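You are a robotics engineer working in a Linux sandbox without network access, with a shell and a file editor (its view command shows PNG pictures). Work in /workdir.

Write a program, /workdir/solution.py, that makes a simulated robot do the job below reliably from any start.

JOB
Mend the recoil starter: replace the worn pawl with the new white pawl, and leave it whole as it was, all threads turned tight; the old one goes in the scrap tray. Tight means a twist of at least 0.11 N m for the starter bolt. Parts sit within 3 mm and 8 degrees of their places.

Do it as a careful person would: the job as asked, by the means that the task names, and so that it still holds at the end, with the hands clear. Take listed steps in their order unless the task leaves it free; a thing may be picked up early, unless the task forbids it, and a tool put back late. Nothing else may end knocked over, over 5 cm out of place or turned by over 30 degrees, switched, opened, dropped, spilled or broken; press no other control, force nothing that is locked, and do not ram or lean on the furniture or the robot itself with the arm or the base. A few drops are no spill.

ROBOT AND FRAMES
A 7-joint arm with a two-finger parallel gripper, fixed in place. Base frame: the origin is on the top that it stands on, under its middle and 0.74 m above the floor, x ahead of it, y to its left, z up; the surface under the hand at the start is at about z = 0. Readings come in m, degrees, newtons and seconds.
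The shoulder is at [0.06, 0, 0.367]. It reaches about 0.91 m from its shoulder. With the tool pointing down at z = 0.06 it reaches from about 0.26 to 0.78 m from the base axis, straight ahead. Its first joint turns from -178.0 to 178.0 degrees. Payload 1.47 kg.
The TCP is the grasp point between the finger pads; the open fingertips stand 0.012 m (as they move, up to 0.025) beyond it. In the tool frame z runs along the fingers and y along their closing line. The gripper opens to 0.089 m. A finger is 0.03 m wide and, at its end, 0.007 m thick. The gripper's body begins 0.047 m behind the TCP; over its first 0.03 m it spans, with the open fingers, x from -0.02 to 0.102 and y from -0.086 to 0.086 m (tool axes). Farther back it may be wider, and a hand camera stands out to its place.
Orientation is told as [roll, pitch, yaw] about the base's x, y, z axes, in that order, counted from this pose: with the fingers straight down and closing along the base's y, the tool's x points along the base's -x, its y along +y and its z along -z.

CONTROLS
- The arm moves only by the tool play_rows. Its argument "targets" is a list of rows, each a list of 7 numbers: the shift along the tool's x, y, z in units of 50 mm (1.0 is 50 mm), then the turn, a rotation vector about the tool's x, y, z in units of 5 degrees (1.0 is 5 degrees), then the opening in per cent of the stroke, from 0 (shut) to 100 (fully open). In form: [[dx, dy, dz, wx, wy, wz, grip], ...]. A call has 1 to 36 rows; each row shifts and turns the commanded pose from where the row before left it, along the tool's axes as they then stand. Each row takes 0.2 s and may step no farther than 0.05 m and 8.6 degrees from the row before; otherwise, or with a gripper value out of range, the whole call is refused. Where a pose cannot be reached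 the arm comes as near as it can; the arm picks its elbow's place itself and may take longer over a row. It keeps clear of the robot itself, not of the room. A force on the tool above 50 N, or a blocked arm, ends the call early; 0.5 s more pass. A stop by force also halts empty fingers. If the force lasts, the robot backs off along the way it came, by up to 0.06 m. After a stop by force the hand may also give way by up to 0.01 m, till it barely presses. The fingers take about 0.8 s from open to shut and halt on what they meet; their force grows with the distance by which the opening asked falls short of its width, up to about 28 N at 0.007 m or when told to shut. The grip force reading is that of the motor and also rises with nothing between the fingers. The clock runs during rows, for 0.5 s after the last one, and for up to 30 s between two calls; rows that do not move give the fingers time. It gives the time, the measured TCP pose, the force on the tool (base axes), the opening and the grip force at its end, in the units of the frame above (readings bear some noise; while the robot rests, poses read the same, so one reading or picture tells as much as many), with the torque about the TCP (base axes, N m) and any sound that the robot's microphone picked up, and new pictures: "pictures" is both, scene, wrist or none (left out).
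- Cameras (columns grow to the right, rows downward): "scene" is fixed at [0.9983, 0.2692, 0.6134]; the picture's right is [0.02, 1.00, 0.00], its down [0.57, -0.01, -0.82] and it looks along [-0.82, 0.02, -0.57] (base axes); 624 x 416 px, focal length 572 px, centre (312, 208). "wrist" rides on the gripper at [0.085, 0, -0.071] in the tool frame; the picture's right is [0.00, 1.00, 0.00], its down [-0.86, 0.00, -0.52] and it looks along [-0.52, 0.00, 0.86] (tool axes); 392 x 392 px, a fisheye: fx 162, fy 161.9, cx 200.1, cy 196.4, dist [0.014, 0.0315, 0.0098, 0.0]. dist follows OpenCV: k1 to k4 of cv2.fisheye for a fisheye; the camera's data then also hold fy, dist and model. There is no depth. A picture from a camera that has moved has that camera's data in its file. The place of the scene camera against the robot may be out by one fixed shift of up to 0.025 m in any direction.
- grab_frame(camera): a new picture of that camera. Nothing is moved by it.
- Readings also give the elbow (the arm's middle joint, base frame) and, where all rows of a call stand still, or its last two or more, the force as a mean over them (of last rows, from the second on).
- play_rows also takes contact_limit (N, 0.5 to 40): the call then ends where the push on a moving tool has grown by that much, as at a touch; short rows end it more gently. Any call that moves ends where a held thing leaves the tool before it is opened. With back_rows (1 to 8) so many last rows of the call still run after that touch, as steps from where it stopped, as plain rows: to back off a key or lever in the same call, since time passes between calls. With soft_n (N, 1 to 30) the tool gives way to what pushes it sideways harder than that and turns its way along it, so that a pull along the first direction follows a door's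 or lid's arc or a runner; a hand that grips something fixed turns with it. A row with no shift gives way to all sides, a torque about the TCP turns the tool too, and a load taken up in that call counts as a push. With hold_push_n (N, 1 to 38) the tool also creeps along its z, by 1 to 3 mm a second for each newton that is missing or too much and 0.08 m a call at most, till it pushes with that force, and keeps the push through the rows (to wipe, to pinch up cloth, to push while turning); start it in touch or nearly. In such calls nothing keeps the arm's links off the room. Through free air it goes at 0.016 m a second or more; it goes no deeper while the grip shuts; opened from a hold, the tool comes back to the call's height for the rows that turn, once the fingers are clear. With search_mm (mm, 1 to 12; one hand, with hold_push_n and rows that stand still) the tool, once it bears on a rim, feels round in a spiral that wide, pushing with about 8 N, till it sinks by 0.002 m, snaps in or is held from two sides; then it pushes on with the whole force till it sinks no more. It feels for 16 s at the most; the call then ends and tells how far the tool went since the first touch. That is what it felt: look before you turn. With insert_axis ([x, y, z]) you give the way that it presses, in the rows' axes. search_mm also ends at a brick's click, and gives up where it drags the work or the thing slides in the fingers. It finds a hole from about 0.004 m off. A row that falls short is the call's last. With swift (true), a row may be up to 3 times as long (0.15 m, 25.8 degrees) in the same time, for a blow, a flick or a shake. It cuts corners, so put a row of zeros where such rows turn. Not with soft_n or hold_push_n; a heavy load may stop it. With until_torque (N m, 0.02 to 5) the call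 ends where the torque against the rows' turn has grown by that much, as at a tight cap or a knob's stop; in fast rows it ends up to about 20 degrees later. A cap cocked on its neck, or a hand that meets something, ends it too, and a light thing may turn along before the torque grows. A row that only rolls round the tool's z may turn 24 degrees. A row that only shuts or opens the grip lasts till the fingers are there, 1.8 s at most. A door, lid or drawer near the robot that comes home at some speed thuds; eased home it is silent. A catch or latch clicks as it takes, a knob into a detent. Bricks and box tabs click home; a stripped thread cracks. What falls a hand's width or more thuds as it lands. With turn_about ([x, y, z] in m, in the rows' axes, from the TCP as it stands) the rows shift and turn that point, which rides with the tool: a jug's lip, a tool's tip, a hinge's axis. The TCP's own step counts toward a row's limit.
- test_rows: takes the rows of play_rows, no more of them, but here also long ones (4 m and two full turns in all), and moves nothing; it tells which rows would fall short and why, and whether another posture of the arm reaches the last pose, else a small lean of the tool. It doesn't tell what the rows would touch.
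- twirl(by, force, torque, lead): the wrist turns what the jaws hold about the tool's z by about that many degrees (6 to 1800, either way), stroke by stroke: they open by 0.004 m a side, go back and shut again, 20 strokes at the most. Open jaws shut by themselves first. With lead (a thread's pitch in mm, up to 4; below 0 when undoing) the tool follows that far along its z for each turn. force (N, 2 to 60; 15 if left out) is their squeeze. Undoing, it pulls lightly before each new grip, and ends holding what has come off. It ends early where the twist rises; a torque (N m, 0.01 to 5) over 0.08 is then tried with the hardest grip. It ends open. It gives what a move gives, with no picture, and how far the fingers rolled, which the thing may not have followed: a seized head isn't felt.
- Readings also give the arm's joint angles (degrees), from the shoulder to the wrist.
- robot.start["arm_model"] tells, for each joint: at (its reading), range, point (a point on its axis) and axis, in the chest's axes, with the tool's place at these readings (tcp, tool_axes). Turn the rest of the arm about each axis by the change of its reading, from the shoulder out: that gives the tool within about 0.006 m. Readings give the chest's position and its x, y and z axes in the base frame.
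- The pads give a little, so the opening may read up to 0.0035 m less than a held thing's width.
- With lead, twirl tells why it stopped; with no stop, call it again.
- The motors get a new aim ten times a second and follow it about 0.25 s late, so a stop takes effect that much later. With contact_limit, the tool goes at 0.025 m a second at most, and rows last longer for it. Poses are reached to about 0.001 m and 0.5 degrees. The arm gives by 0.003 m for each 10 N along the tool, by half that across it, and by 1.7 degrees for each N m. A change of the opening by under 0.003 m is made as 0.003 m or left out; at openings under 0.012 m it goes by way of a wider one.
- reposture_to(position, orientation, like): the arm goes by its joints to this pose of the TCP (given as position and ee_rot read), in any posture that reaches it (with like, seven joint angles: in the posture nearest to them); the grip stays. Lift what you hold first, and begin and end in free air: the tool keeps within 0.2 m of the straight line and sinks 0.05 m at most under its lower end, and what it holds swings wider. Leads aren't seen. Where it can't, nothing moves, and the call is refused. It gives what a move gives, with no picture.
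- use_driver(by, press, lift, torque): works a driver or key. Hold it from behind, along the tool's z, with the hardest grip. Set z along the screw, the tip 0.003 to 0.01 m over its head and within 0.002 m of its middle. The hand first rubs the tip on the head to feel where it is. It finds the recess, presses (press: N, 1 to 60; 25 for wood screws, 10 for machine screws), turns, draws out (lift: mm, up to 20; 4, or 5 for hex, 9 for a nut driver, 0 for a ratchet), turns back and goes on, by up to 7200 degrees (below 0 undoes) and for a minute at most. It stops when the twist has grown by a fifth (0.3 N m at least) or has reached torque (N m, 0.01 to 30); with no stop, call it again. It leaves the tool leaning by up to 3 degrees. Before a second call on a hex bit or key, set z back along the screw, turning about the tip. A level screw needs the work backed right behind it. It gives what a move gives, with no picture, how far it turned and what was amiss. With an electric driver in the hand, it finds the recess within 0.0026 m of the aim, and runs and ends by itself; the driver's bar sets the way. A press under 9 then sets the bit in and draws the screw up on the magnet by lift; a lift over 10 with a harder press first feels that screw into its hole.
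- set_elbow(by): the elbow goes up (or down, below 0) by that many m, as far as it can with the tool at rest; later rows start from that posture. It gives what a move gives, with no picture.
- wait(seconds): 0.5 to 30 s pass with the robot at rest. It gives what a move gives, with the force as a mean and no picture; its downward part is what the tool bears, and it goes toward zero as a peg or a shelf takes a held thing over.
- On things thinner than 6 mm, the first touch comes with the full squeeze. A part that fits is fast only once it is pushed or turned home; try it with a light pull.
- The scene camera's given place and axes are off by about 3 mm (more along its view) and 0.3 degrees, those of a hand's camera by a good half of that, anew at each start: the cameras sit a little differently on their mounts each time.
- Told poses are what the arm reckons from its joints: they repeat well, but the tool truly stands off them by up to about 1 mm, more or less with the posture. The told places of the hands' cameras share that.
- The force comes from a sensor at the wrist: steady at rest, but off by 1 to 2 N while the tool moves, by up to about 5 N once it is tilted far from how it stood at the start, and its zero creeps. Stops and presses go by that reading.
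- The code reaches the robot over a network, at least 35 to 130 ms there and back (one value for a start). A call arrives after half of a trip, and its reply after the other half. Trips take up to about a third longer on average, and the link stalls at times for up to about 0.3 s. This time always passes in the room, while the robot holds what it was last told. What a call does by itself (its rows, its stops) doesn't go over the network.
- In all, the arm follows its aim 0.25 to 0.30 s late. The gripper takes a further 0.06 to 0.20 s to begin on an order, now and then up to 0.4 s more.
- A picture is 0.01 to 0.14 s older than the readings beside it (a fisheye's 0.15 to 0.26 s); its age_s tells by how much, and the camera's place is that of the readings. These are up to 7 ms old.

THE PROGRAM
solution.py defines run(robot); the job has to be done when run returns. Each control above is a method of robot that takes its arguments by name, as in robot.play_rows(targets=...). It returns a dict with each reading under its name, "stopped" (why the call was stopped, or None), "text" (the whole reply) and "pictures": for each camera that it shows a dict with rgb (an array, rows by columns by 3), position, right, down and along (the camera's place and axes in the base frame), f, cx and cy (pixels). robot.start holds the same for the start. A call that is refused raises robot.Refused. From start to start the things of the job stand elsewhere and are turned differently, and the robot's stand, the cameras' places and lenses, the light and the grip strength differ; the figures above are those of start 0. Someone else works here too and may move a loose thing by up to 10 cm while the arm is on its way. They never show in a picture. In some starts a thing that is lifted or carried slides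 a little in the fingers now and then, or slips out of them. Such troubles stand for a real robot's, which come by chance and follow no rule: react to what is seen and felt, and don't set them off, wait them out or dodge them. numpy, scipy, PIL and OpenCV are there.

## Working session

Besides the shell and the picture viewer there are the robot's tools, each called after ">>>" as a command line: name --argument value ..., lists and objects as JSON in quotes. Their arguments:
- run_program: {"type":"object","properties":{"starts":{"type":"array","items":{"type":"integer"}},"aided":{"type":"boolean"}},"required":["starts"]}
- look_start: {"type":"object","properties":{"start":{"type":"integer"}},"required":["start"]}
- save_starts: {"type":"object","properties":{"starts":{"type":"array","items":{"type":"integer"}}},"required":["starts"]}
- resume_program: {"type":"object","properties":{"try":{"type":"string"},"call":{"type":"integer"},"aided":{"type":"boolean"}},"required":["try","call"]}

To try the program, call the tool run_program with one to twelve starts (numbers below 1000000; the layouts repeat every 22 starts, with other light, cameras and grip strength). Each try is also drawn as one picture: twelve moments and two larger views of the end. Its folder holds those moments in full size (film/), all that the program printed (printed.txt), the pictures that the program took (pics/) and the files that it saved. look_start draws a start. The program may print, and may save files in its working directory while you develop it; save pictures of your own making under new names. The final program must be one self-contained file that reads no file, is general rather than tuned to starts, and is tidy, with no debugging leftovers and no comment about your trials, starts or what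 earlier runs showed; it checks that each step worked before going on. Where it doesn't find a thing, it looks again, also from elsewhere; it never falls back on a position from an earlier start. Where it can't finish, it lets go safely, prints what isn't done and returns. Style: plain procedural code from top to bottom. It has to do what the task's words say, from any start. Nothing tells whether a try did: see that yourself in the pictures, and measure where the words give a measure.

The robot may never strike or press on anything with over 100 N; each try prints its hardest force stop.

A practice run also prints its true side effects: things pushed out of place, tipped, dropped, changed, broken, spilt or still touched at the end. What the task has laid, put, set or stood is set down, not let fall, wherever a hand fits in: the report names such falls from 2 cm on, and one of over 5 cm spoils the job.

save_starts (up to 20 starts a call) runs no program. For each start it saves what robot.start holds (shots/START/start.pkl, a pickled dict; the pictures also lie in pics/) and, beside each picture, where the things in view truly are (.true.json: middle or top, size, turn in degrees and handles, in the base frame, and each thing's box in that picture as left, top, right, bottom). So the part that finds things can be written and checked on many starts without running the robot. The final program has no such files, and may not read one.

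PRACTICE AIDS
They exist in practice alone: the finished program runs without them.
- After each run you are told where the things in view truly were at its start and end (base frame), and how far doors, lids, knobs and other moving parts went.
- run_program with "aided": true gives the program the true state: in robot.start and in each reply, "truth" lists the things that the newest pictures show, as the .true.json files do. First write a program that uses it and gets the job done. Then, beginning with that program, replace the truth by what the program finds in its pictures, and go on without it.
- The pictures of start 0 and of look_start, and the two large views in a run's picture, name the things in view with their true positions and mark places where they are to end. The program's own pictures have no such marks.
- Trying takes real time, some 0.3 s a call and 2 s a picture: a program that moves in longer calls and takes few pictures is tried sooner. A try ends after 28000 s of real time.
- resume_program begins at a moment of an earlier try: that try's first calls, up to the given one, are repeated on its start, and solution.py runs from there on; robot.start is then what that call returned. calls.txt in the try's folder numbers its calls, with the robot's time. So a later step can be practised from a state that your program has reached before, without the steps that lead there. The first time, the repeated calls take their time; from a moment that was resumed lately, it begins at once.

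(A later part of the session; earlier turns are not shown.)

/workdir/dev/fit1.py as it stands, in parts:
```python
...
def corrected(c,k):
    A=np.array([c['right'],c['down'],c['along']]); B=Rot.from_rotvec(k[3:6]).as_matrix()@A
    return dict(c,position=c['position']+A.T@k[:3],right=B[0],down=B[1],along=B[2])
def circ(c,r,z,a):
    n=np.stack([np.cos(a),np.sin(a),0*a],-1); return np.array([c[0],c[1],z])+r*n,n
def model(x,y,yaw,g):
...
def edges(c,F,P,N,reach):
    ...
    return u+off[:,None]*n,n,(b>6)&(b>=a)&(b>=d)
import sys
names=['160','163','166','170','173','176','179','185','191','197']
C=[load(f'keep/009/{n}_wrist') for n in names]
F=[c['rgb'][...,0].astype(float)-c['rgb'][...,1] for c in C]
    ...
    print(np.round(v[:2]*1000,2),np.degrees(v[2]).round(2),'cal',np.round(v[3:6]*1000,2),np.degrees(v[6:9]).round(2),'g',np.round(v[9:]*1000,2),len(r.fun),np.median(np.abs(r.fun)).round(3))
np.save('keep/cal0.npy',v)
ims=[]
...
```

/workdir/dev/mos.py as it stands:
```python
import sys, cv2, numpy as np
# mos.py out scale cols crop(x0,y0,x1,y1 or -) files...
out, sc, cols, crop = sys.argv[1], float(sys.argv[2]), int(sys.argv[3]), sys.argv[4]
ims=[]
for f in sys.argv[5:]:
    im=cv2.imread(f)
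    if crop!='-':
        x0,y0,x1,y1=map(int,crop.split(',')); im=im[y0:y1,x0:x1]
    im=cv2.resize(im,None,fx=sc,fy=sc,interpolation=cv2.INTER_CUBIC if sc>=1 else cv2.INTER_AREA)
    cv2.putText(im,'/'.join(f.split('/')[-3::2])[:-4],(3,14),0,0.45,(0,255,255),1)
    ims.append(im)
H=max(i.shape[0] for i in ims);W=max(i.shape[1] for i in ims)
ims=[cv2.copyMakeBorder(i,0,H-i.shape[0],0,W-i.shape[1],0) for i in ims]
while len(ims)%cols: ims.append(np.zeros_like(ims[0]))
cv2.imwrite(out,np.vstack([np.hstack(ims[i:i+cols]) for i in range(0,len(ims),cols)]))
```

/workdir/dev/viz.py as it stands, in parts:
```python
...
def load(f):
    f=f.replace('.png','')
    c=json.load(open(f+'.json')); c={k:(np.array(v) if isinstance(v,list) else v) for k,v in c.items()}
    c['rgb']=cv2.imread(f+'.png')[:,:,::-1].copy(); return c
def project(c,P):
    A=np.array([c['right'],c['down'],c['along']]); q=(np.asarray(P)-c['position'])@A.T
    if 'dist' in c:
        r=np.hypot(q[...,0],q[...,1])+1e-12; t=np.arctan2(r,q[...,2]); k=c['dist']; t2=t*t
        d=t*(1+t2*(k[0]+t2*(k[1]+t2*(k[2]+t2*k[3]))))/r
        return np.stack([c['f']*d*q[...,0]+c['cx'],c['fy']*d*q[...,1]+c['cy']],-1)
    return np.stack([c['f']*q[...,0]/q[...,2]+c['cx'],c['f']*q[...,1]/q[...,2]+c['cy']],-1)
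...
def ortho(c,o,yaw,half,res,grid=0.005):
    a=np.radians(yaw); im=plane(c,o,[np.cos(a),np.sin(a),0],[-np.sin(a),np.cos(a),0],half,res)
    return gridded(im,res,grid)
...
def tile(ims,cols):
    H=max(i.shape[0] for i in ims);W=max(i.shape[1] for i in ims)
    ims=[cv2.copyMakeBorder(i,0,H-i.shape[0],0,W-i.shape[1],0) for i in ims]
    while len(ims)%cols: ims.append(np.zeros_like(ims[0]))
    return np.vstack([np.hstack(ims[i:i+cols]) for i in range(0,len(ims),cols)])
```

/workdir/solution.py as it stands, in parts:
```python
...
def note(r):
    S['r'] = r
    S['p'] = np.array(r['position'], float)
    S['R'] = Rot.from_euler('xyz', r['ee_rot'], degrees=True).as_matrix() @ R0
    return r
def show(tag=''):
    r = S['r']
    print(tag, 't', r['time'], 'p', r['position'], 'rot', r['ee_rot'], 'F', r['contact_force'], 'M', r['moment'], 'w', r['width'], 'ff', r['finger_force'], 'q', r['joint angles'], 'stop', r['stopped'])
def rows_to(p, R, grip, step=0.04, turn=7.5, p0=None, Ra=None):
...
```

View /workdir/pics/a.png

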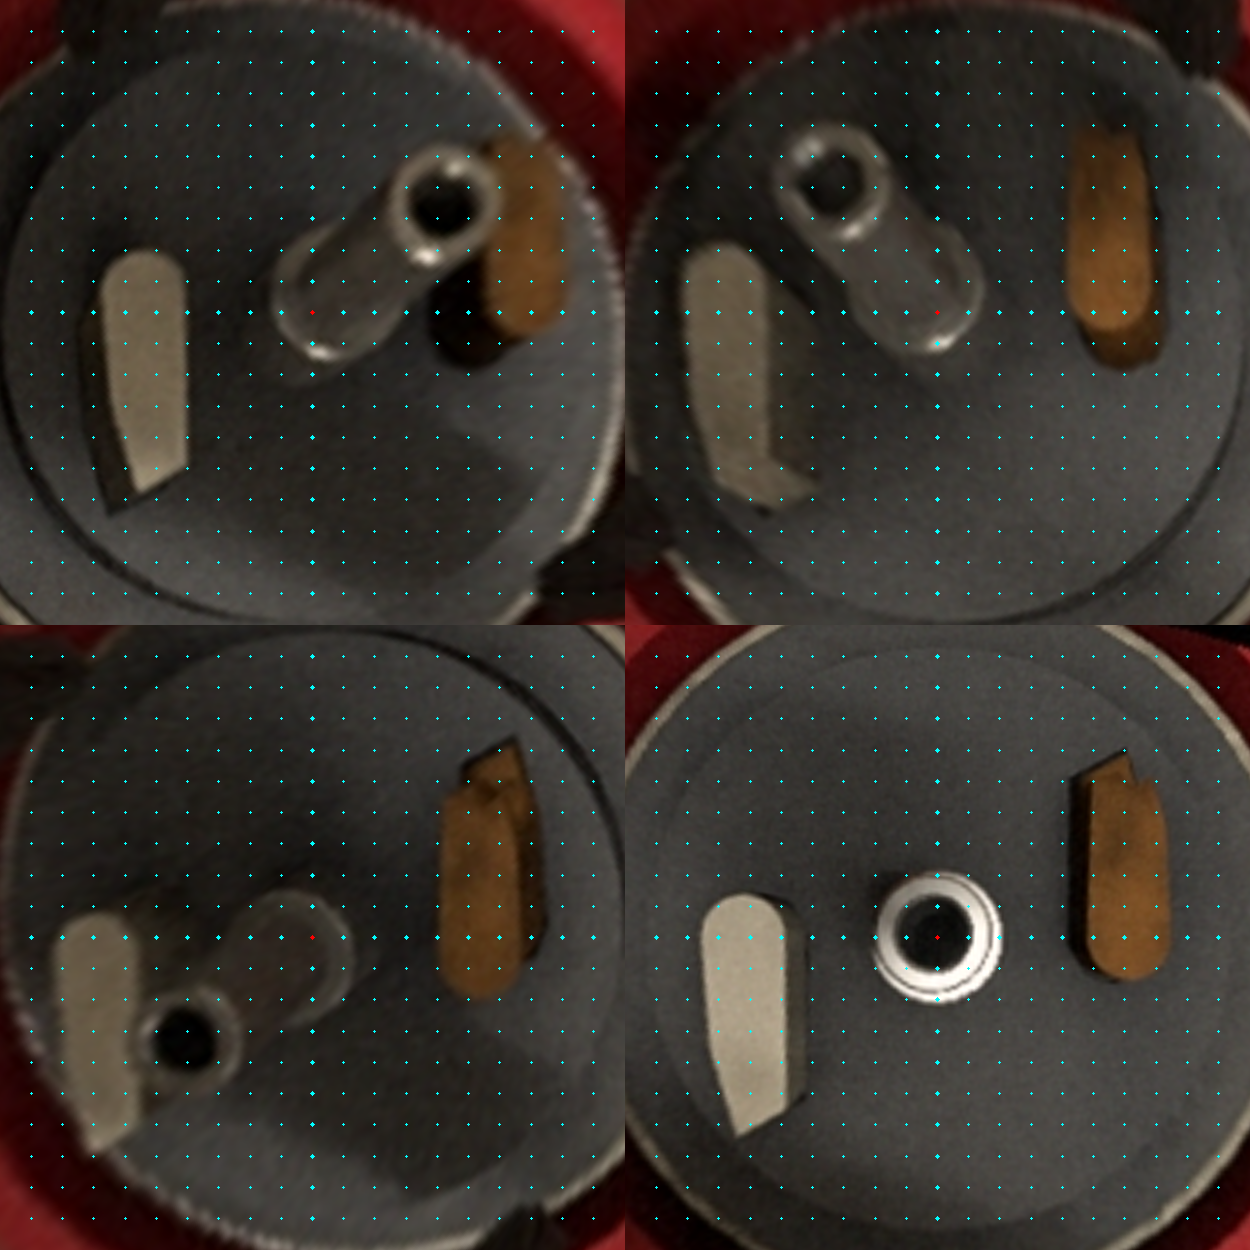

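```bash
cd /workdir; python3 - <<'E'
s=open('dev/fit1.py').read()
head=s[:s.index('import sys')]
open('dev/fitlib.py','w').write(head)
E
cat > dev/fit2.py <<'E'
from fitlib import *
names=['160','163','166','170','173','176','179','185','191','197','231','234','237','241']
C=[load(f'keep/009/{n}_wrist') for n in names[:10]]
F=[c['rgb'][...,0].astype(float)-c['rgb'][...,1] for c in C]
G=[c['rgb'].astype(float).mean(2) for c in C]
v=np.load('keep/cal0.npy'); Z=0.030
v[[11,15,16]]=Z; v[3:6]+=0.0054*np.array([0,-.517,.856])
for it,reach in enumerate([3,2,2]):
    P,N=model(*v[:3],v[9:]); E=[edges(corrected(c,v[3:9]),f,P,N,reach) for c,f in zip(C,F)]
    def res(u):
        P,N=model(*u[:3],v[9:])
        return np.concatenate([np.sum((project(corrected(c,u[3:9]),P)-e)*n,1)[ok] for c,(e,n,ok) in zip(C,E)])
    r=least_squares(res,v[:9],loss='soft_l1',f_scale=0.3,x_scale=0.001); v[:9]=r.x
print(np.round(v[:2]*1000,2),np.degrees(v[2]).round(2),'cal',np.round(v[3:6]*1000,2),np.degrees(v[6:9]).round(2))
np.save('keep/cal0.npy',v)
CC=[corrected(c,v[3:9]) for c in C]
# per-view starter pose
poses=[]
for c,(e,n,ok) in zip(CC,E):
    r=least_squares(lambda u:np.sum((project(c,model(*u[:3],v[9:])[0]+[0,0,u[3]])-e)*n,1)[ok],np.r_[v[:3],0],loss='soft_l1',f_scale=0.3,x_scale=0.001)
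    print(np.round((r.x[[0,1]]-v[:2])*1000,2),np.degrees(r.x[2]).round(2),(r.x[3]*1000).round(2),np.median(np.abs(r.fun)).round(3)); poses.append(r.x)
def pawl(g,pose):
    px,py,a,z,r0,x1,y1,x2,y2,x3,y3=g
    t=np.radians(np.arange(185,360,17.)); P,N=circ((0,0),r0,z,t); P=[P];N=[N]
    V=np.array([[r0,0],[x1,y1],[x2,y2],[x3,y3],[-r0,0]])
    for i,m in enumerate((8,5,3,10)):
        d=V[i+1]-V[i]; s=np.linspace(0.2,0.8,m)[:,None]; P.append(np.c_[V[i]+s*d,np.full(m,z)]); N.append(np.tile(np.array([d[1],-d[0],0])/np.linalg.norm(d),(m,1)))
    P=np.vstack(P);N=np.vstack(N); R=Rot.from_euler('z',a).as_matrix(); R2=Rot.from_euler('z',pose[2]+np.pi).as_matrix()
    return (P@R.T+[px,py,0])@R2.T+[pose[0],pose[1],pose[3]],N@R.T@R2.T
g=np.array([0.029,0,0,0.043,0.006,0.005,0.018,0.001,0.030,-0.006,0.026])
for reach in (3,2,1.5,1.5):
    E2=[edges(c,f,*pawl(g,p),reach) for c,f,p in zip(CC,G,poses)]
    r=least_squares(lambda g:np.concatenate([np.sum((project(c,pawl(g,p)[0])-e)*n,1)[ok] for c,p,(e,n,ok) in zip(CC,poses,E2)]+[[g[2]*1e4]]),g,loss='cauchy',f_scale=0.3,x_scale=0.001); g=r.x
    print(np.round(g*1000,2),np.median(np.abs(r.fun)).round(3))
ims=[]
for i in (0,4,7):
    ims.append(ortho(CC[i],[v[0],v[1],g[3]],np.degrees(v[2]),0.04,0.00018))
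for i in (0,4,7):
    ims.append(ortho(CC[i],[v[0],v[1],0.032],np.degrees(v[2]),0.14,0.00063,0.01))
cv2.imwrite('pics/a.png',tile(ims,3))
E
python3 dev/fit2.py
```

```text
[237.8  231.22] 52.5 cal [1.89 1.11 3.7 ] [-0.04 -0.09  0.14]
[ 0.07 -0.12] 52.57 -0.17 0.128
[-0.    0.05] 52.5 0.35 0.123
[-0.04  0.01] 52.51 0.23 0.095
[ 0.03 -0.11] 52.49 0.02 0.117
[ 0.08 -0.02] 52.44 -0.26 0.109
[-0.09 -0.02] 52.51 -0.14 0.127
[-0.05  0.15] 52.46 0.14 0.133
[0.05 0.08] 52.57 0.05 0.143
[-0.02 -0.1 ] 52.42 0.02 0.107
[-0.05  0.1 ] 52.53 -0.15 0.117
[ 2.908e+01  4.000e-02  0.000e+00  4.305e+01  6.320e+00  4.890e+00
  1.699e+01  8.400e-01  3.023e+01 -6.580e+00  2.582e+01] 0.133
[ 2.908e+01  4.000e-02  0.000e+00  4.304e+01  6.320e+00  4.910e+00
  1.694e+01  8.300e-01  3.023e+01 -6.580e+00  2.583e+01] 0.121
[ 2.908e+01  4.000e-02  0.000e+00  4.304e+01  6.320e+00  4.910e+00
  1.694e+01  8.300e-01  3.024e+01 -6.580e+00  2.583e+01] 0.122
[ 2.908e+01  4.000e-02  0.000e+00  4.304e+01  6.320e+00  4.910e+00
  1.694e+01  8.400e-01  3.024e+01 -6.580e+00  2.583e+01] 0.122
```

View /workdir/pics/a.png

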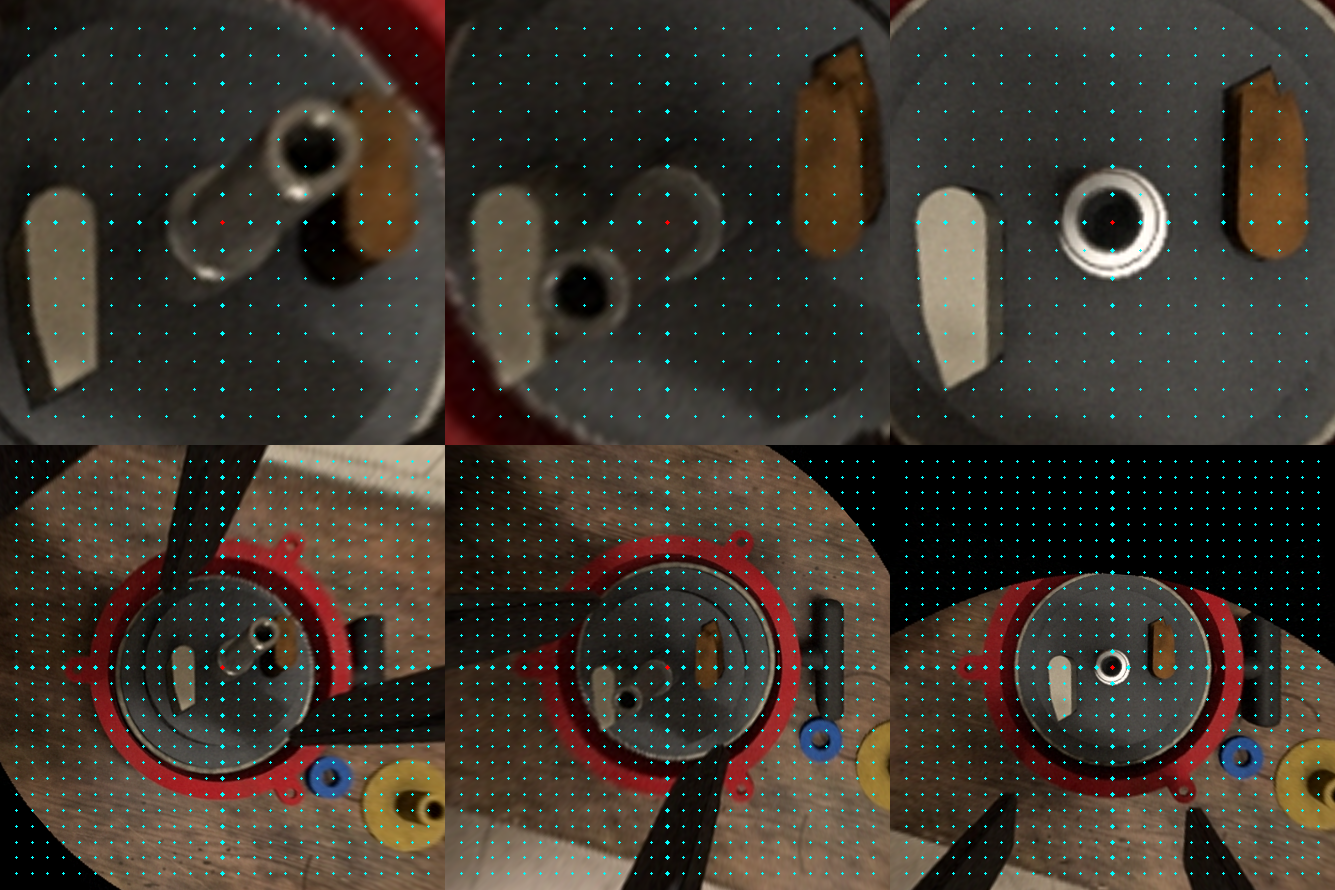

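```bash
cd /workdir
cat > dev/v2.py <<'E'
from viz import *
ims=[ortho(load(f'shots/{s}/pics/000_scene'),[0,0,0.1],0,0.24,0.0011,0.05) for s in (2,4,5,9,10,13)]
cv2.imwrite('pics/a.png',tile(ims,3))
E
python3 dev/v2.py
```

```text
(no output)
```

View /workdir/pics/a.png

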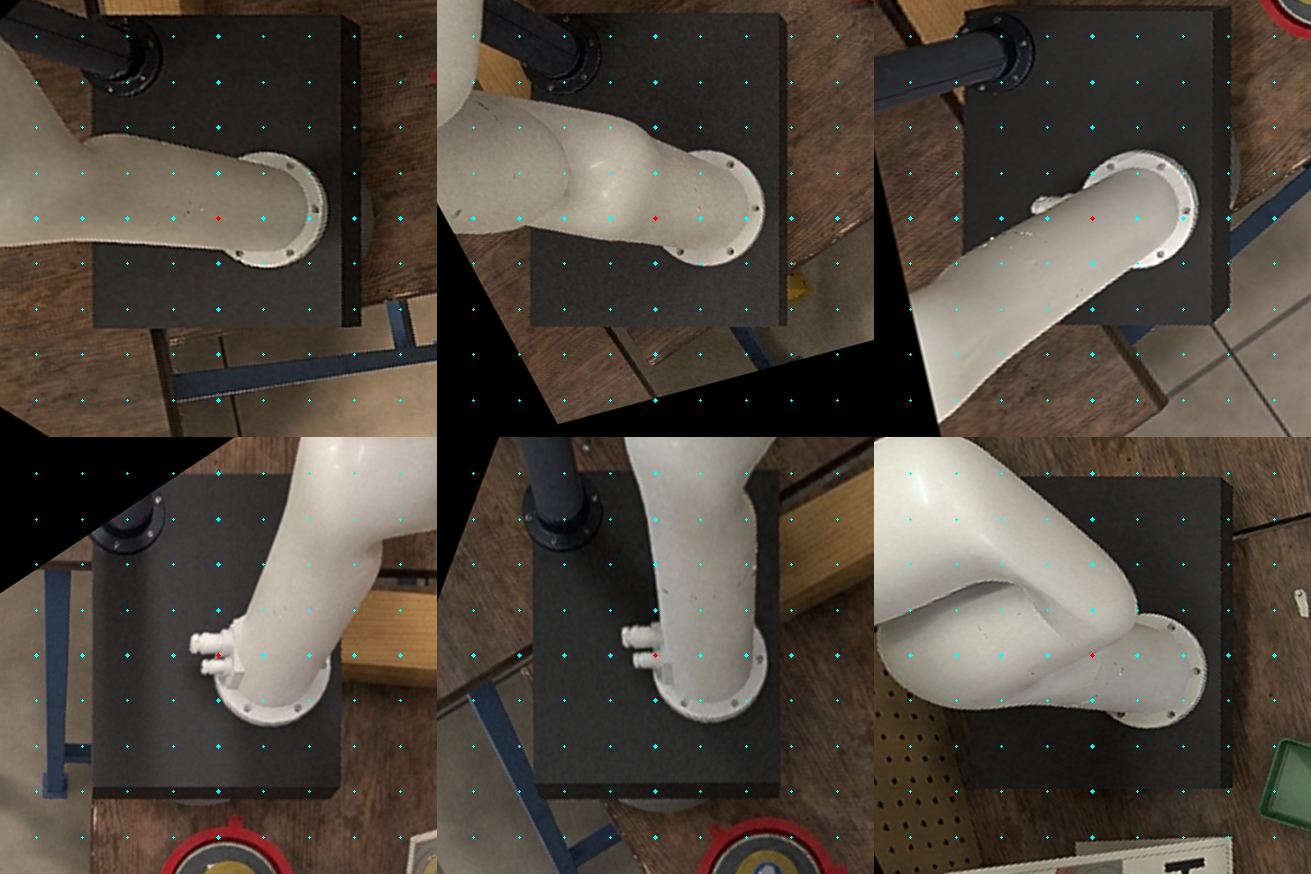

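```bash
cd /workdir
cat > dev/kin.py <<'E'
import numpy as np, pickle
from scipy.spatial.transform import Rotation
R0=np.diag([-1.,1,-1])
def turn(axis,deg): return Rotation.from_euler(axis,deg,degrees=True).as_matrix()
def chain(model,q):
    q=np.atleast_2d(q); n=len(q)
    R=np.tile(np.eye(3),(n,1,1)); t=np.tile([0,0,0.367],(n,1)); pts=[];axs=[]
    for j in range(7):
        a=np.array(model['axis'][j]);a/=np.linalg.norm(a); p=np.array(model['point'][j])
        pts.append(R@p+t); axs.append(R@a)
        R=R@Rotation.from_rotvec(np.radians(q[:,j]-model['at'][j])[:,None]*a).as_matrix()
        t=pts[-1]-R@p
    return np.stack(pts,1),np.stack(axs,1),R@np.array(model['tcp'])+t,R@np.array(model['tool_axes']).T
def solve(model,p,R,q,iters=40):
    lo,hi=np.array(model['range']).T; q=np.array(q,float)
    for i in range(iters):
        pts,axs,tp,tR=chain(model,q)
        e=np.c_[p-tp,0.3*Rotation.from_matrix(R@tR.transpose(0,2,1)).as_rotvec()]
        J=np.concatenate([np.cross(axs,tp[:,None]-pts),0.3*axs],2).transpose(0,2,1)
        pull=np.zeros_like(q); pull[:,2]=-np.radians(q[:,2])*0.2*(i<iters-8)
        e2=e-(J@pull[...,None])[...,0]
        dq=(J.transpose(0,2,1)@np.linalg.solve(J@J.transpose(0,2,1)+4e-4*np.eye(6),e2[...,None]))[...,0]+pull
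        dq*=np.minimum(1,0.4/(np.abs(dq).max(1)[:,None]+1e-9))
        q=np.clip(q+np.degrees(dq),lo+6,hi-6)
    return q,np.linalg.norm(e,axis=1)
if __name__=='__main__':
    m=pickle.load(open('shots/0/start.pkl','rb'))['arm_model']
    print(chain(m,[37.2, 34.5, 0.5, 129.0, -0.6, 16.6, 38.1])[2:], chain(m,[55.7, 42.1, 4.5, 108.0, -5.8, 30.2, 63.9])[2])
    for r in (0.15,0.17,0.2,0.22,0.25,0.7):
        q,e=solve(m,np.array([[0.06+r,0,0.06]]),(turn('z',180)@R0)[None],[[0,10,0,120,0,40,0]]); print('vert',r,q.round(),e.round(4))
    for r in (0.3,0.4,0.5,0.6):
        for rel in (0,30,60,90,120,150,180):
            R=turn('z',180+rel)@R0@turn('y',65)
            q,e=solve(m,np.array([[0.06+r,0,0.025]]*3),np.array([R]*3),[[0,10,0,120,0,40,0],[0,10,0,120,80,80,0],[0,10,0,120,-80,80,0]])
            i=np.argmin(e+1e-6*np.abs(q).sum(1)); pts=chain(m,q[i])[0][0]
            print(r,rel,R[:,2].round(2),q[i].round(),e[i].round(4),'wrist',pts[5].round(2),'elbow',pts[3].round(2))
E
python3 dev/kin.py
```

```text
(array([[0.42047613, 0.27994004, 0.02548921]]), array([[[ 9.99995558e-01,  1.45281143e-03, -2.64985614e-03],
        [ 1.45387063e-03, -9.99999069e-01,  3.97851140e-04],
        [-2.64947525e-03, -4.01701921e-04, -9.99996490e-01]]])) [[0.33279661 0.476334   0.04490469]]
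vert 0.15 [[  -0. -110.   -0.  175.   -0.   98.   -0.]] [0.272]
vert 0.17 [[  0.  -7.  -0. 175.   0.  -1.  -0.]] [0.1539]
vert 0.2 [[ -0.   3.   0. 175.  -0.  -4.   0.]] [0.0661]
vert 0.22 [[ -0.   6.   0. 175.  -0.  -3.  -0.]] [0.0203]
vert 0.25 [[ -0.   9.   0. 171.   0.   0.  -0.]] [0.]
vert 0.7 [[-0. 69. -0. 53. -0. 58. -0.]] [0.]
0.3 0 [ 0.91 -0.   -0.42] [  -1.   48.    1.  169. -169.  101.  169.] 0.1005 wrist [0.17 0.   0.2 ] elbow [ 0.31 -0.    0.52]
0.3 30 [ 0.78  0.45 -0.42] [-42.  80.  -4. 148. -63. -87. -44.] 0.0 wrist [ 0.12 -0.08  0.08] elbow [ 0.28 -0.2   0.37]
0.3 60 [ 0.45  0.78 -0.42] [-45.  71.  -6. 129. -99. -66. -23.] 0.0 wrist [ 0.21 -0.2   0.07] elbow [ 0.26 -0.21  0.41]
0.3 90 [ 0.    0.91 -0.42] [  58. -108. -123.  129.  -58.   71.  -94.] 0.0 wrist [ 0.28 -0.22  0.13] elbow [-0.05 -0.25  0.25]
0.3 120 [-0.45  0.78 -0.42] [ -28.   51.    3.  114.   31.   76. -169.] 0.0023 wrist [ 0.44 -0.17  0.2 ] elbow [ 0.29 -0.12  0.51]
0.3 150 [-0.78  0.45 -0.42] [ -19.   56.    7.  102.   11.   85. -169.] 0.0031 wrist [ 0.52 -0.11  0.2 ] elbow [ 0.32 -0.08  0.49]
0.3 180 [-0.91  0.   -0.42] [ 15.  60. -16.  96.  11.  91. 169.] 0.0071 wrist [0.55 0.01 0.2 ] elbow [0.33 0.06 0.47]
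0.4 0 [ 0.91 -0.   -0.42] [  -7.   41.    4.  156. -169.   81.  169.] 0.0886 wrist [ 0.27 -0.    0.2 ] elbow [ 0.29 -0.02  0.55]
0.4 30 [ 0.78  0.45 -0.42] [-36.  73.   3. 138. -54. -78. -29.] 0.0 wrist [ 0.22 -0.09  0.07] elbow [ 0.3  -0.17  0.4 ]
0.4 60 [ 0.45  0.78 -0.42] [-36.  72.  -3. 113. -95. -67.  -6.] 0.0 wrist [ 0.33 -0.22  0.06] elbow [ 0.3  -0.18  0.41]
0.4 90 [ 0.    0.91 -0.42] [ -28.   52.    1.  113.   57.   72. -165.] 0.0 wrist [ 0.44 -0.19  0.2 ] elbow [ 0.29 -0.12  0.51]
0.4 120 [-0.45  0.78 -0.42] [ -20.   61.   -0.   91.   35.   87. -163.] 0.0 wrist [ 0.54 -0.18  0.2 ] elbow [ 0.32 -0.1   0.46]
0.4 150 [-0.78  0.45 -0.42] [ -11.   71.    1.   70.   17.  102. -168.] 0.0 wrist [ 0.62 -0.11  0.2 ] elbow [ 0.35 -0.06  0.41]
0.4 180 [-0.91  0.   -0.42] [ 11.  77. -18.  60.  14. 111. 169.] 0.0123 wrist [0.65 0.01 0.2 ] elbow [0.35 0.04 0.38]
0.5 0 [ 0.91 -0.   -0.42] [ -0.  72.   0. 129.  -0. -86.  -0.] 0.0 wrist [ 0.3  -0.    0.06] elbow [ 0.35 -0.    0.41]
0.5 30 [ 0.78  0.45 -0.42] [-29.  71.   6. 122. -51. -69. -15.] 0.0 wrist [ 0.33 -0.11  0.06] elbow [ 0.32 -0.14  0.41]
0.5 60 [ 0.45  0.78 -0.42] [-32.  78.   2.  89. -98. -64.  15.] 0.0 wrist [ 0.45 -0.23  0.06] elbow [ 0.31 -0.16  0.38]
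0.5 90 [ 0.    0.91 -0.42] [ -22.   61.   -0.   92.   59.   78. -155.] 0.0 wrist [ 0.53 -0.19  0.19] elbow [ 0.32 -0.11  0.46]
0.5 120 [-0.45  0.78 -0.42] [ -18.   78.    0.   56.   38.  101. -151.] 0.0 wrist [ 0.63 -0.19  0.19] elbow [ 0.34 -0.09  0.37]
0.5 150 [-0.78  0.45 -0.42] [ -15.   87.   13.   38.    9.  115. -157.] 0.0347 wrist [ 0.67 -0.12  0.21] elbow [ 0.35 -0.07  0.33]
0.5 180 [-0.91  0.   -0.42] [  0. 103.  -6.   3.   6. 134. 169.] 0.0717 wrist [0.68 0.   0.23] elbow [ 0.33 -0.01  0.25]
0.6 0 [ 0.91 -0.   -0.42] [ -0.  72.   0. 113.  -0. -70.  -0.] 0.0 wrist [ 0.4  -0.    0.06] elbow [ 0.35 -0.    0.41]
0.6 30 [ 0.78  0.45 -0.42] [-19.  75.  -1. 100. -51. -62.   5.] 0.0 wrist [ 0.44 -0.13  0.06] elbow [ 0.34 -0.1   0.39]
0.6 60 [ 0.45  0.78 -0.42] [ -25.  100.    1.   34. -107.  -69.   50.] 0.0 wrist [ 0.59 -0.24  0.09] elbow [ 0.31 -0.12  0.27]
0.6 90 [ 0.    0.91 -0.42] [ -22.   77.    3.   61.   56.   83. -139.] 0.0 wrist [ 0.61 -0.2   0.18] elbow [ 0.34 -0.11  0.38]
0.6 120 [-0.45  0.78 -0.42] [ -25.   90.   24.   36.   17.  101. -136.] 0.0551 wrist [ 0.65 -0.19  0.2 ] elbow [ 0.34 -0.1   0.32]
0.6 150 [-0.78  0.45 -0.42] [ -12.   99.   14.   10.   10.  125. -152.] 0.1178 wrist [ 0.68 -0.12  0.23] elbow [ 0.34 -0.05  0.27]
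0.6 180 [-0.91  0.   -0.42] [  0. 100.  -4.   4.   3. 131. 169.] 0.1454 wrist [0.69 0.   0.25] elbow [ 0.34 -0.    0.26]
```

```bash
cd /workdir; mkdir -p src; cat > src/p0_head.py <<'E'
"""Mend the recoil starter: swap its worn pawl for the new white one and close it up again.

A pose of the hand is (x, y, z, heading, lean), in metres and degrees.  The heading is the
way the hand camera sticks out; a positive lean points the fingers that way, camera up.
The closing line of the fingers is always level.  All state lives in the dict `job`.
"""
import cv2
import numpy as np
from scipy import ndimage
from scipy.optimize import least_squares
from scipy.spatial.transform import Rotation

UP = np.array([0.0, 0.0, 1.0])

# The robot.
SHOULDER = np.array([0.06, 0.0, 0.367])
UPPER_ARM, FOREARM = (0.293, 0.0525), (0.3425, 0.0775)   # length along the link, sideways offset
WRIST_BACK, WRIST_SIDE = 0.247, 0.076
STROKE = 0.089
FINGER_HALF = 0.015
GIVE = np.array([0.00015, 0.00015, 0.0003])              # m per N, tool axes

E
cat > src/p1_core.py <<'E'

class Trouble(Exception):
    """A step did not work out."""


# ---------------------------------------------------------------- geometry

def wrap(angle, period=360.0):
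    return (angle + period / 2) % period - period / 2


def turn(axis, angle):
    return Rotation.from_euler(axis, angle, degrees=True).as_matrix()


def toward(heading):
    a = np.radians(heading)
    return np.stack([np.cos(a), np.sin(a), 0 * a], -1)


def unit(v):
    return v / (np.linalg.norm(v, axis=-1, keepdims=True) + 1e-12)


def at_height(place, z):
    return np.array([place[0], place[1], z])


def bearing(place):
    """Direction of a place as seen from the arm's first joint."""
    place = np.asarray(place)
    return np.degrees(np.arctan2(place[..., 1] - SHOULDER[1], place[..., 0] - SHOULDER[0]))


def hand_axes(heading, lean):
    angles = np.stack(np.broadcast_arrays(heading, -np.asarray(lean), 180.0), -1)
    return turn("ZYX", angles)


def tip_reach(width):
    """How far the fingertips stand beyond the TCP at an opening."""
    return float(np.interp(width, [0, 0.008, 0.018, 0.031, 0.045, 0.067, 0.089],
                           [0.0245, 0.025, 0.0253, 0.0249, 0.0237, 0.0197, 0.0122]))


def pose_for(place, point, heading, lean=0.0):
    """The pose that brings `point` (tool frame) to `place`."""
    return np.r_[np.asarray(place) - hand_axes(heading, lean) @ point, heading, lean]


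def raised(pose, dz):
    return pose + [0, 0, dz, 0, 0]


# ---------------------------------------------------------------- reach and clearance

def postures(job, poses):
    """Best arm posture for each pose: joint angles, cost (inf if out of reach), wrist, elbow."""
    def angle(a, b, about):
        return np.degrees(np.arctan2(np.sum(np.cross(a, b) * about, -1), np.sum(a * b, -1)))

    poses = np.atleast_2d(poses)
    axes = hand_axes(poses[:, 3], poses[:, 4])
    q7 = np.tile(np.arange(-165.0, 166.0, 7.5), 2)
    branch = np.repeat([1.0, -1.0], len(q7) // 2)[:, None]
    z = axes[:, None, :, 2]
    x6 = np.einsum("nij,kj->nki", axes, toward(-q7))
    wrist = poses[:, None, :3] - WRIST_BACK * z - WRIST_SIDE * x6
    a6 = np.cross(x6, z)
    span = np.linalg.norm(wrist - SHOULDER, axis=-1, keepdims=True)
    out = (wrist - SHOULDER) / span
    upper, fore = np.hypot(*UPPER_ARM), np.hypot(*FOREARM)
    with np.errstate(invalid="ignore", divide="ignore"):
        along = (span ** 2 + upper ** 2 - fore ** 2) / (2 * span)
        aside = np.sqrt(upper ** 2 - along ** 2)
        slope3 = np.arctan2(aside, along) + np.arctan2(UPPER_ARM[1], UPPER_ARM[0])
        slope5 = np.arctan2(-aside, span - along) - np.arctan2(FOREARM[1], FOREARM[0])
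        share = np.sum(a6 * out, -1, keepdims=True)
        rest = unit(a6 - share * out)
        c = -share / np.tan(slope5) / np.sqrt(1 - share ** 2)
        side = c * rest + branch * np.sqrt(1 - c ** 2) * np.cross(out, rest)
        a3 = np.cos(slope3) * out + np.sin(slope3) * side
        a5 = np.cos(slope5) * out + np.sin(slope5) * side
        a4 = np.cross(side, out)
        a2 = unit(np.cross(UP, a3))
        a2 *= np.sign(np.sum(a2 * a4, -1, keepdims=True))
        q = np.stack([np.degrees(np.arctan2(-a2[..., 0], a2[..., 1])), angle(UP, a3, a2), angle(a2, a4, a3),
                      np.degrees(slope3 - slope5)[..., 0], angle(a4, a6, a5), angle(a5, z, a6),
                      np.broadcast_to(q7, span.shape[:2])], -1)
        elbow = SHOULDER + along * out + aside * side
        low, high = job["limits"].T
        margin = np.minimum(q - low, high - q)
        margin[..., 3] = np.minimum(margin[..., 3], q[..., 3] - 35)
        cost = (np.sum((np.maximum(25 - margin, 0) / 20) ** 2, -1) + 3 * a4[..., 2] ** 2
                + 0.3 * (q[..., 6] / 150) ** 2 + 0.5 * (q[..., 4] / 90) ** 2)
        good = (margin.min(-1) > 6) & (side[..., 2] > 0.4) & (wrist[..., 2] > 0.11) & (abs(q[..., 4]) < 120)
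    cost = np.where(good, cost, np.inf)
    best = np.arange(len(poses)), np.argmin(cost, 1)
    return q[best], cost[best], wrist[best], elbow[best]


# ---------------------------------------------------------------- moving

def note(job, reply):
    job["reply"] = reply
    job["place"] = np.array(reply["position"], float)
    job["axes"] = turn("xyz", reply["ee_rot"]) @ np.diag([-1.0, 1.0, -1.0])
    job["force"] = np.array(reply["contact_force"], float)
    job["width"] = reply["width"]
    return reply


def pose_now(job):
    """The pose that the arm was last told to hold."""
    axes = job["aim_axes"]
    heading = np.degrees(np.arctan2(axes[0, 1], -axes[1, 1]))
    return np.r_[job["aim"], heading, np.degrees(np.arctan2(axes[2, 0], -axes[2, 2]))]


def play(job, poses, **options):
    """One row for each pose.  Returns why the arm stopped early, or None."""
    for first in range(0, len(poses), 36):
        part = np.array(poses[first:first + 36])
        places = np.vstack([job["aim"], part[:, :3]])
        axes = np.concatenate([job["aim_axes"][None], hand_axes(part[:, 3], part[:, 4])])
        back = axes[:-1].transpose(0, 2, 1)
        shifts = np.einsum("nij,nj->ni", back, np.diff(places, axis=0))
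        turns = Rotation.from_matrix(back @ axes[1:]).as_rotvec(degrees=True)
        rows = np.c_[shifts / 0.05, turns / 5, np.full(len(part), 100 * job["opening"] / STROKE)]
        before = job["force"]
        stopped = note(job, job["robot"].play_rows(targets=np.round(rows, 6).tolist(), **options))["stopped"]
        track_aim(job, places, axes, job["force"] - before, stopped)
        if stopped:
            return stopped
    return None


def track_aim(job, places, axes, push, stopped):
    """Follow the commanded pose: readings scatter around it, so they only nudge the estimate."""
    seen = job["place"] - job["axes"] @ (GIVE * (push @ job["axes"]))
    aim, aim_axes = places[-1], axes[-1]
    if stopped:
        share = np.linspace(0, 1, 100)[:, None, None]
        way = (places[:-1] + share * np.diff(places, axis=0)).reshape(-1, 3)
        aim = way[np.argmin(np.linalg.norm(way - seen, axis=1))]
    moved = np.ptp(places, axis=0).max() > 0.001
    job["aim"] = aim + (seen - aim) * np.where(abs(seen - aim) > 0.0018, 1.0, 0.15 * moved)
    off = Rotation.from_matrix(aim_axes.T @ job["axes"]).as_rotvec(degrees=True)
    turned = abs(axes - axes[0]).max() > 0.05
    off *= np.where(abs(off) > 1.2, 1.0, 0.15 * turned)
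    job["aim_axes"] = aim_axes @ Rotation.from_rotvec(off, degrees=True).as_matrix()


def leg(start, end, step, swing):
    """Poses from start to end; long legs curve around the robot, and the wrist stays in range."""
    end = np.array(end, float)
    a, b = bearing(start), bearing(end)
    end[3] = start[3] + wrap(end[3] - start[3])
    if abs(end[3] - start[3] - (b - a)) > 20:
        end[3] = start[3] + (b - a) + wrap(end[3] - b) - wrap(start[3] - a)
    near, far = (np.hypot(*(p[:2] - SHOULDER[:2])) for p in (start, end))
    length = np.linalg.norm([far - near, np.radians(b - a) * max(near, far), end[2] - start[2]])
    count = int(np.ceil(max(length / step, np.hypot(*(end - start)[3:]) / swing, 1)))
    share = np.arange(1, count + 1) / count
    poses = start + share[:, None] * (end - start)
    if length > 0.06:
        poses[:, :2] = SHOULDER[:2] + (near + share * (far - near))[:, None] * toward(a + share * (b - a))[:, :2]
    return list(poses)


def go(job, *stations, step=0.03, swing=8.0, rest=0, **options):
    poses = [pose_now(job)]
    for station in stations:
        poses += leg(poses[-1], station, step, swing)
    return play(job, poses[1:] + poses[-1:] * rest, **options)


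def feel_down(job, depth, limit=3.0, step=0.002):
    """Sink by up to `depth`.  True if something was met."""
    return bool(go(job, raised(pose_now(job), -depth), step=step, contact_limit=limit))


def set_opening(job, width):
    job["opening"] = min(width, STROKE)
    note(job, job["robot"].play_rows(targets=[[0, 0, 0, 0, 0, 0, 100 * job["opening"] / STROKE]]))


def settle_posture(job, pose):
    """Go to a pose in free air by the joints, with the elbow where the plan has it."""
    axes = hand_axes(pose[3], pose[4])
    angles = Rotation.from_matrix(axes @ np.diag([-1.0, 1.0, -1.0])).as_euler("xyz", degrees=True)
    joints = postures(job, pose)[0][0]
    note(job, job["robot"].reposture_to(position=pose[:3].tolist(), orientation=angles.tolist(), like=joints.tolist()))
    job["aim"], job["aim_axes"] = pose[:3].copy(), axes


def begin(robot):
    job = {"robot": robot, "opening": STROKE, "mount": np.zeros(6),
           "limits": np.array(robot.start["arm_model"]["range"])}
    note(job, robot.start)
    job["aim"], job["aim_axes"] = job["place"], job["axes"]
    return job
E
cat > dev/dbg0.py <<'E'

def short(job, tag=''):
    r = job['reply']
    print(tag, r['time'], r['position'], np.round(pose_now(job)[3:], 1), 'err', np.round((job['place'] - job['aim']) * 1000, 1), 'F', r['contact_force'], 'w', r['width'], 'q', np.round(r['joint angles']).astype(int).tolist(), (r['stopped'] or '')[:60])
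def tr(job, *names):
    r = job['robot'].grab_frame(camera='wrist')
    for t in r.get('truth', []):
        if any(n in t['name'] for n in names): print('    T', t['name'], t.get('centre'), t['yaw'], t.get('tilt'), t.get('foot_top_z'))
    return r
E
cat > dev/e9.py <<'E'
def run(robot):
    job = begin(robot)
    T = {t['name']: t for t in robot.start['truth']}
    mid = (np.array(T['recoil starter']['centre']) + T['scrap']['top']) / 2
    for h in (-45, 45):
        for d in ([0, 0], [0.05, 0], [0, 0.05]):
            go(job, np.r_[mid[:2] + d, 0.31, bearing(mid) + h, 0], rest=2); tr(job)
    short(job, 'survey')
    c = np.array(T['white pawl']['centre']); yaw = T['white pawl']['yaw']
    P = pose_for(at_height(c, 0.0015), [0, 0, tip_reach(0.036)], yaw)
    job['opening'] = 0.05
    go(job, raised(P, 0.1), raised(P, 0.03), rest=2); tr(job, 'white'); short(job, 'above')
    go(job, P, step=0.004, contact_limit=3); short(job, 'at')
    set_opening(job, 0); short(job, 'shut')
    go(job, raised(P, 0.05), rest=2); tr(job, 'white')
    st = np.array([0.39, 0.35, 0]); h = bearing(st) + 90
    Q = pose_for(at_height(st, 0.0015), [0, 0, tip_reach(0.036)], h)
    go(job, raised(Q, 0.05), raised(Q, 0.005)); feel_down(job, 0.008); short(job, 'down')
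    set_opening(job, 0.05); go(job, raised(Q, 0.03), rest=2); tr(job, 'white')
    # finger corners
    job['opening'] = 0.046
    for lean in (0, 20, 45, 65):
        L = pose_for(st - 0.03 * toward(h), [-FINGER_HALF, 0, tip_reach(0.046)], h, lean)
        go(job, raised(L, 0.03), raised(L, 0.005)); feel_down(job, 0.01); short(job, 'lean')
        print('   corner z', (job['place'] + job['axes'] @ [-FINGER_HALF, 0, tip_reach(job['width'])])[2], postures(job, L)[0].round())
        go(job, raised(L, 0.03), rest=2); tr(job, 'white')
    robot.grab_frame(camera='scene')
E
cat src/p0_head.py src/p1_core.py dev/dbg0.py dev/e9.py > solution.py; python3 - <<'E'
import pickle
exec(open('solution.py').read())
m=pickle.load(open('shots/0/start.pkl','rb'))['arm_model']
job={'limits':np.array(m['range'])}
print(hand_axes(180,0).round(2),hand_axes(0,65).round(2))
import sys; sys.path.append('dev'); import kin
for P in ([0.42,0.28,0.025,0,0],[0.276,0,0.09,0,0],[0.276,0,0.06,100,0],[0.56,0,0.025,90,65],[0.5,0,0.025,75,65],[0.77,0,0.027,0,0]):
    q,c,w,e=postures(job,np.array(P,float)); print(q.round(),c,w.round(2),e.round(2),kin.chain(m,q)[2].round(4) if np.isfinite(c[0]) else '')
E
```

```text
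[[-1.  0.  0.]
 [ 0.  1.  0.]
 [ 0.  0. -1.]] [[ 0.42 -0.    0.91]
 [ 0.   -1.   -0.  ]
 [ 0.91  0.   -0.42]]
[[ 38.  34.  -0. 129.   1.  16.  38.]] [0.01878441] [[0.36 0.23 0.27]] [[0.22 0.13 0.58]] [[0.42   0.28   0.0253]]
[[ 55. -14. -75. 175. -58.  16.  38.]] [1.2850783] [[ 0.22 -0.05  0.34]] [[ 0.07 -0.08  0.65]] [[2.76e-01 1.00e-04 9.03e-02]]
[[-48.  10.  27. 170. -76.   5. -45.]] [0.86982574] [[ 0.23 -0.06  0.31]] [[ 0.14 -0.06  0.65]] [[2.758e-01 1.000e-04 6.030e-02]]
[[ -34.   62.   14.   93.   48.   70. -150.]] [0.57221429] [[ 0.52 -0.2   0.19]] [[ 0.3  -0.15  0.46]] [[ 5.599e-01 -3.000e-04  2.510e-02]]
[[ -53.   56.   27.  118.   54.   50. -158.]] [1.0843447] [[ 0.42 -0.18  0.19]] [[ 0.24 -0.2   0.49]] [[ 4.998e-01 -2.000e-04  2.510e-02]]
[[ 0. 78. -0. 41.  0. 61.  0.]] [0.89967633] [[0.69 0.   0.27]] [[0.36 0.   0.37]] [[7.70e-01 1.00e-04 2.72e-02]]
```

>>> run_program --starts '[0]' --aided true

```text
start 0: the program ran to its end; ended at 48 s after 40 calls; force stops 0; side effects: none; picture: runs/010_start0/film.png
truly, at the start (base frame, m): recoil starter middle [0.244, 0.237, 0.031], turned 45.0 degrees; white pawl middle [0.332, 0.476, 0.011], turned 60.0 degrees; guide plate middle [0.238, 0.231, 0.051], turned 45.0 degrees; brake washer middle [0.238, 0.231, 0.059], turned 45.0 degrees; starter bolt middle [0.238, 0.231, 0.057], turned 45.0 degrees; worn pawl middle [0.25, 0.26, 0.032], turned 45.0 degrees; scrap top [0.435, 0.513, 0.004], turned 36.0 degrees; pawl block middle [0.492, 0.382, 0.008], turned 36.0 degrees; scrap tray middle [0.435, 0.513, 0.015], turned 36.0 degrees; starter leaflet middle [0.118, 0.499, 0.133], turned 38.0 degrees
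truly, at the end (base frame, m): recoil starter middle [0.244, 0.237, 0.031], turned 45.0 degrees; white pawl middle [0.391, 0.349, 0.011], turned 137.0 degrees; guide plate middle [0.238, 0.231, 0.051], turned 45.0 degrees; brake washer middle [0.238, 0.231, 0.059], turned 45.0 degrees; starter bolt middle [0.238, 0.231, 0.057], turned 45.0 degrees; worn pawl middle [0.25, 0.26, 0.032], turned 45.0 degrees; scrap top [0.435, 0.513, 0.004], turned 36.0 degrees; pawl block middle [0.492, 0.382, 0.008], turned 36.0 degrees; scrap tray middle [0.435, 0.513, 0.015], turned 36.0 degrees; starter leaflet middle [0.118, 0.499, 0.133], turned 38.0 degrees
survey 15.2 [0.3389, 0.4252, 0.3101] [98.3  0. ] err [-0.5  0.2  0.1] F [0.1, 0.4, 0.2] w 0.0889 q [40, 9, 18, 110, -3, 62, -40] 
    T white pawl [0.332, 0.476, 0.011] 60.0 180 [0.0, 0.022]
above 18.3 [0.3316, 0.4766, 0.0567] [60. -0.] err [-0.3  0.5  0.6] F [0.1, 0.2, 0.5] w 0.0502 q [54, 41, 7, 108, -8, 32, 6] 
at 20.5 [0.332, 0.4759, 0.0257] [60.  0.] err [ 0.  -0.1 -0.2] F [0.2, 0.0, 0.1] w 0.0502 q [54, 45, 6, 107, -9, 29, 6] 
shut 22.3 [0.3315, 0.476, 0.0262] [60.  0.] err [-0.5  0.   0.3] F [-0.1, 0.0, 0.7] w 0.0361 q [54, 45, 6, 107, -9, 29, 6] 
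    T white pawl [0.331, 0.475, 0.061] 60.0 180 [0.05, 0.071]
down 28.2 [0.3898, 0.3502, 0.0262] [136.7   0. ] err [-0.2  0.1  0.1] F [-0.1, 0.3, 0.5] w 0.0361 q [26, 39, 18, 122, -29, 23, -69] stopped in row 4: the force on the tool changed by as much a
    T white pawl [0.391, 0.349, 0.011] 137.0 180 [0.0, 0.022]
lean 33.4 [0.401, 0.3396, 0.0234] [136.7   0. ] err [ 0.1 -0.1  0.2] F [0.0, -0.1, 0.7] w 0.0456 q [25, 40, 18, 122, -30, 23, -70] stopped in row 5: the force on the tool changed by as much a
   corner z -0.0002170530853973958 [[ 43.  37.   1. 123.  -2.  19. -90.]]
    T white pawl [0.391, 0.349, 0.011] 137.0 180 [0.0, 0.022]
lean 37.9 [0.4079, 0.3339, 0.0273] [136.7  20. ] err [0.4 0.2 0.1] F [0.1, 0.1, 0.4] w 0.046 q [0, 47, 35, 120, -15, 26, -96] stopped in row 5: the force on the tool changed by as much a
   corner z 8.043961429558474e-05 [[  30.   39.    8.  119.   31.   29. -128.]]
    T white pawl [0.391, 0.349, 0.011] 137.0 180 [0.0, 0.022]
lean 42.6 [0.4157, 0.3251, 0.0273] [136.7  45. ] err [-0.5 -0.3  0. ] F [0.4, -0.4, 0.1] w 0.046 q [-18, 65, 46, 109, -5, 42, -116] stopped in row 5: the force on the tool changed by as much a
   corner z 7.411177910743652e-05 [[  24.   48.    3.  106.   49.   57. -150.]]
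    T white pawl [0.391, 0.349, 0.011] 137.0 180 [0.0, 0.022]
lean 46.8 [0.4231, 0.3193, 0.0237] [136.7  65. ] err [0.2 0.1 0.1] F [0.8, -0.1, 0.4] w 0.046 q [-22, 80, 49, 94, 1, 61, -125] stopped in row 5: the force on the tool changed by as much a
   corner z 0.0001400688635390529 [[   7.   63.   15.   92.   43.   72. -150.]]
    T white pawl [0.391, 0.349, 0.011] 137.0 180 [0.0, 0.022]
```

```bash
cd /workdir; cp -r runs/010_start0/pics keep/010; ls keep/010/*.png | xargs -n1 basename | tr '\n' ' '; P=keep/010; F=$(ls $P/*wrist.png | sed -n '2p;5p;8p;9p;10p;14p'); python3 dev/mos.py pics/a.png 1.15 3 - $F
```

```text
000_scene.png 000_wrist.png 003_wrist.png 005_wrist.png 007_wrist.png 010_wrist.png 012_wrist.png 014_wrist.png 017_wrist.png 022_wrist.png 028_wrist.png 033_wrist.png 037_wrist.png 042_wrist.png 047_wrist.png 048_scene.png 
```

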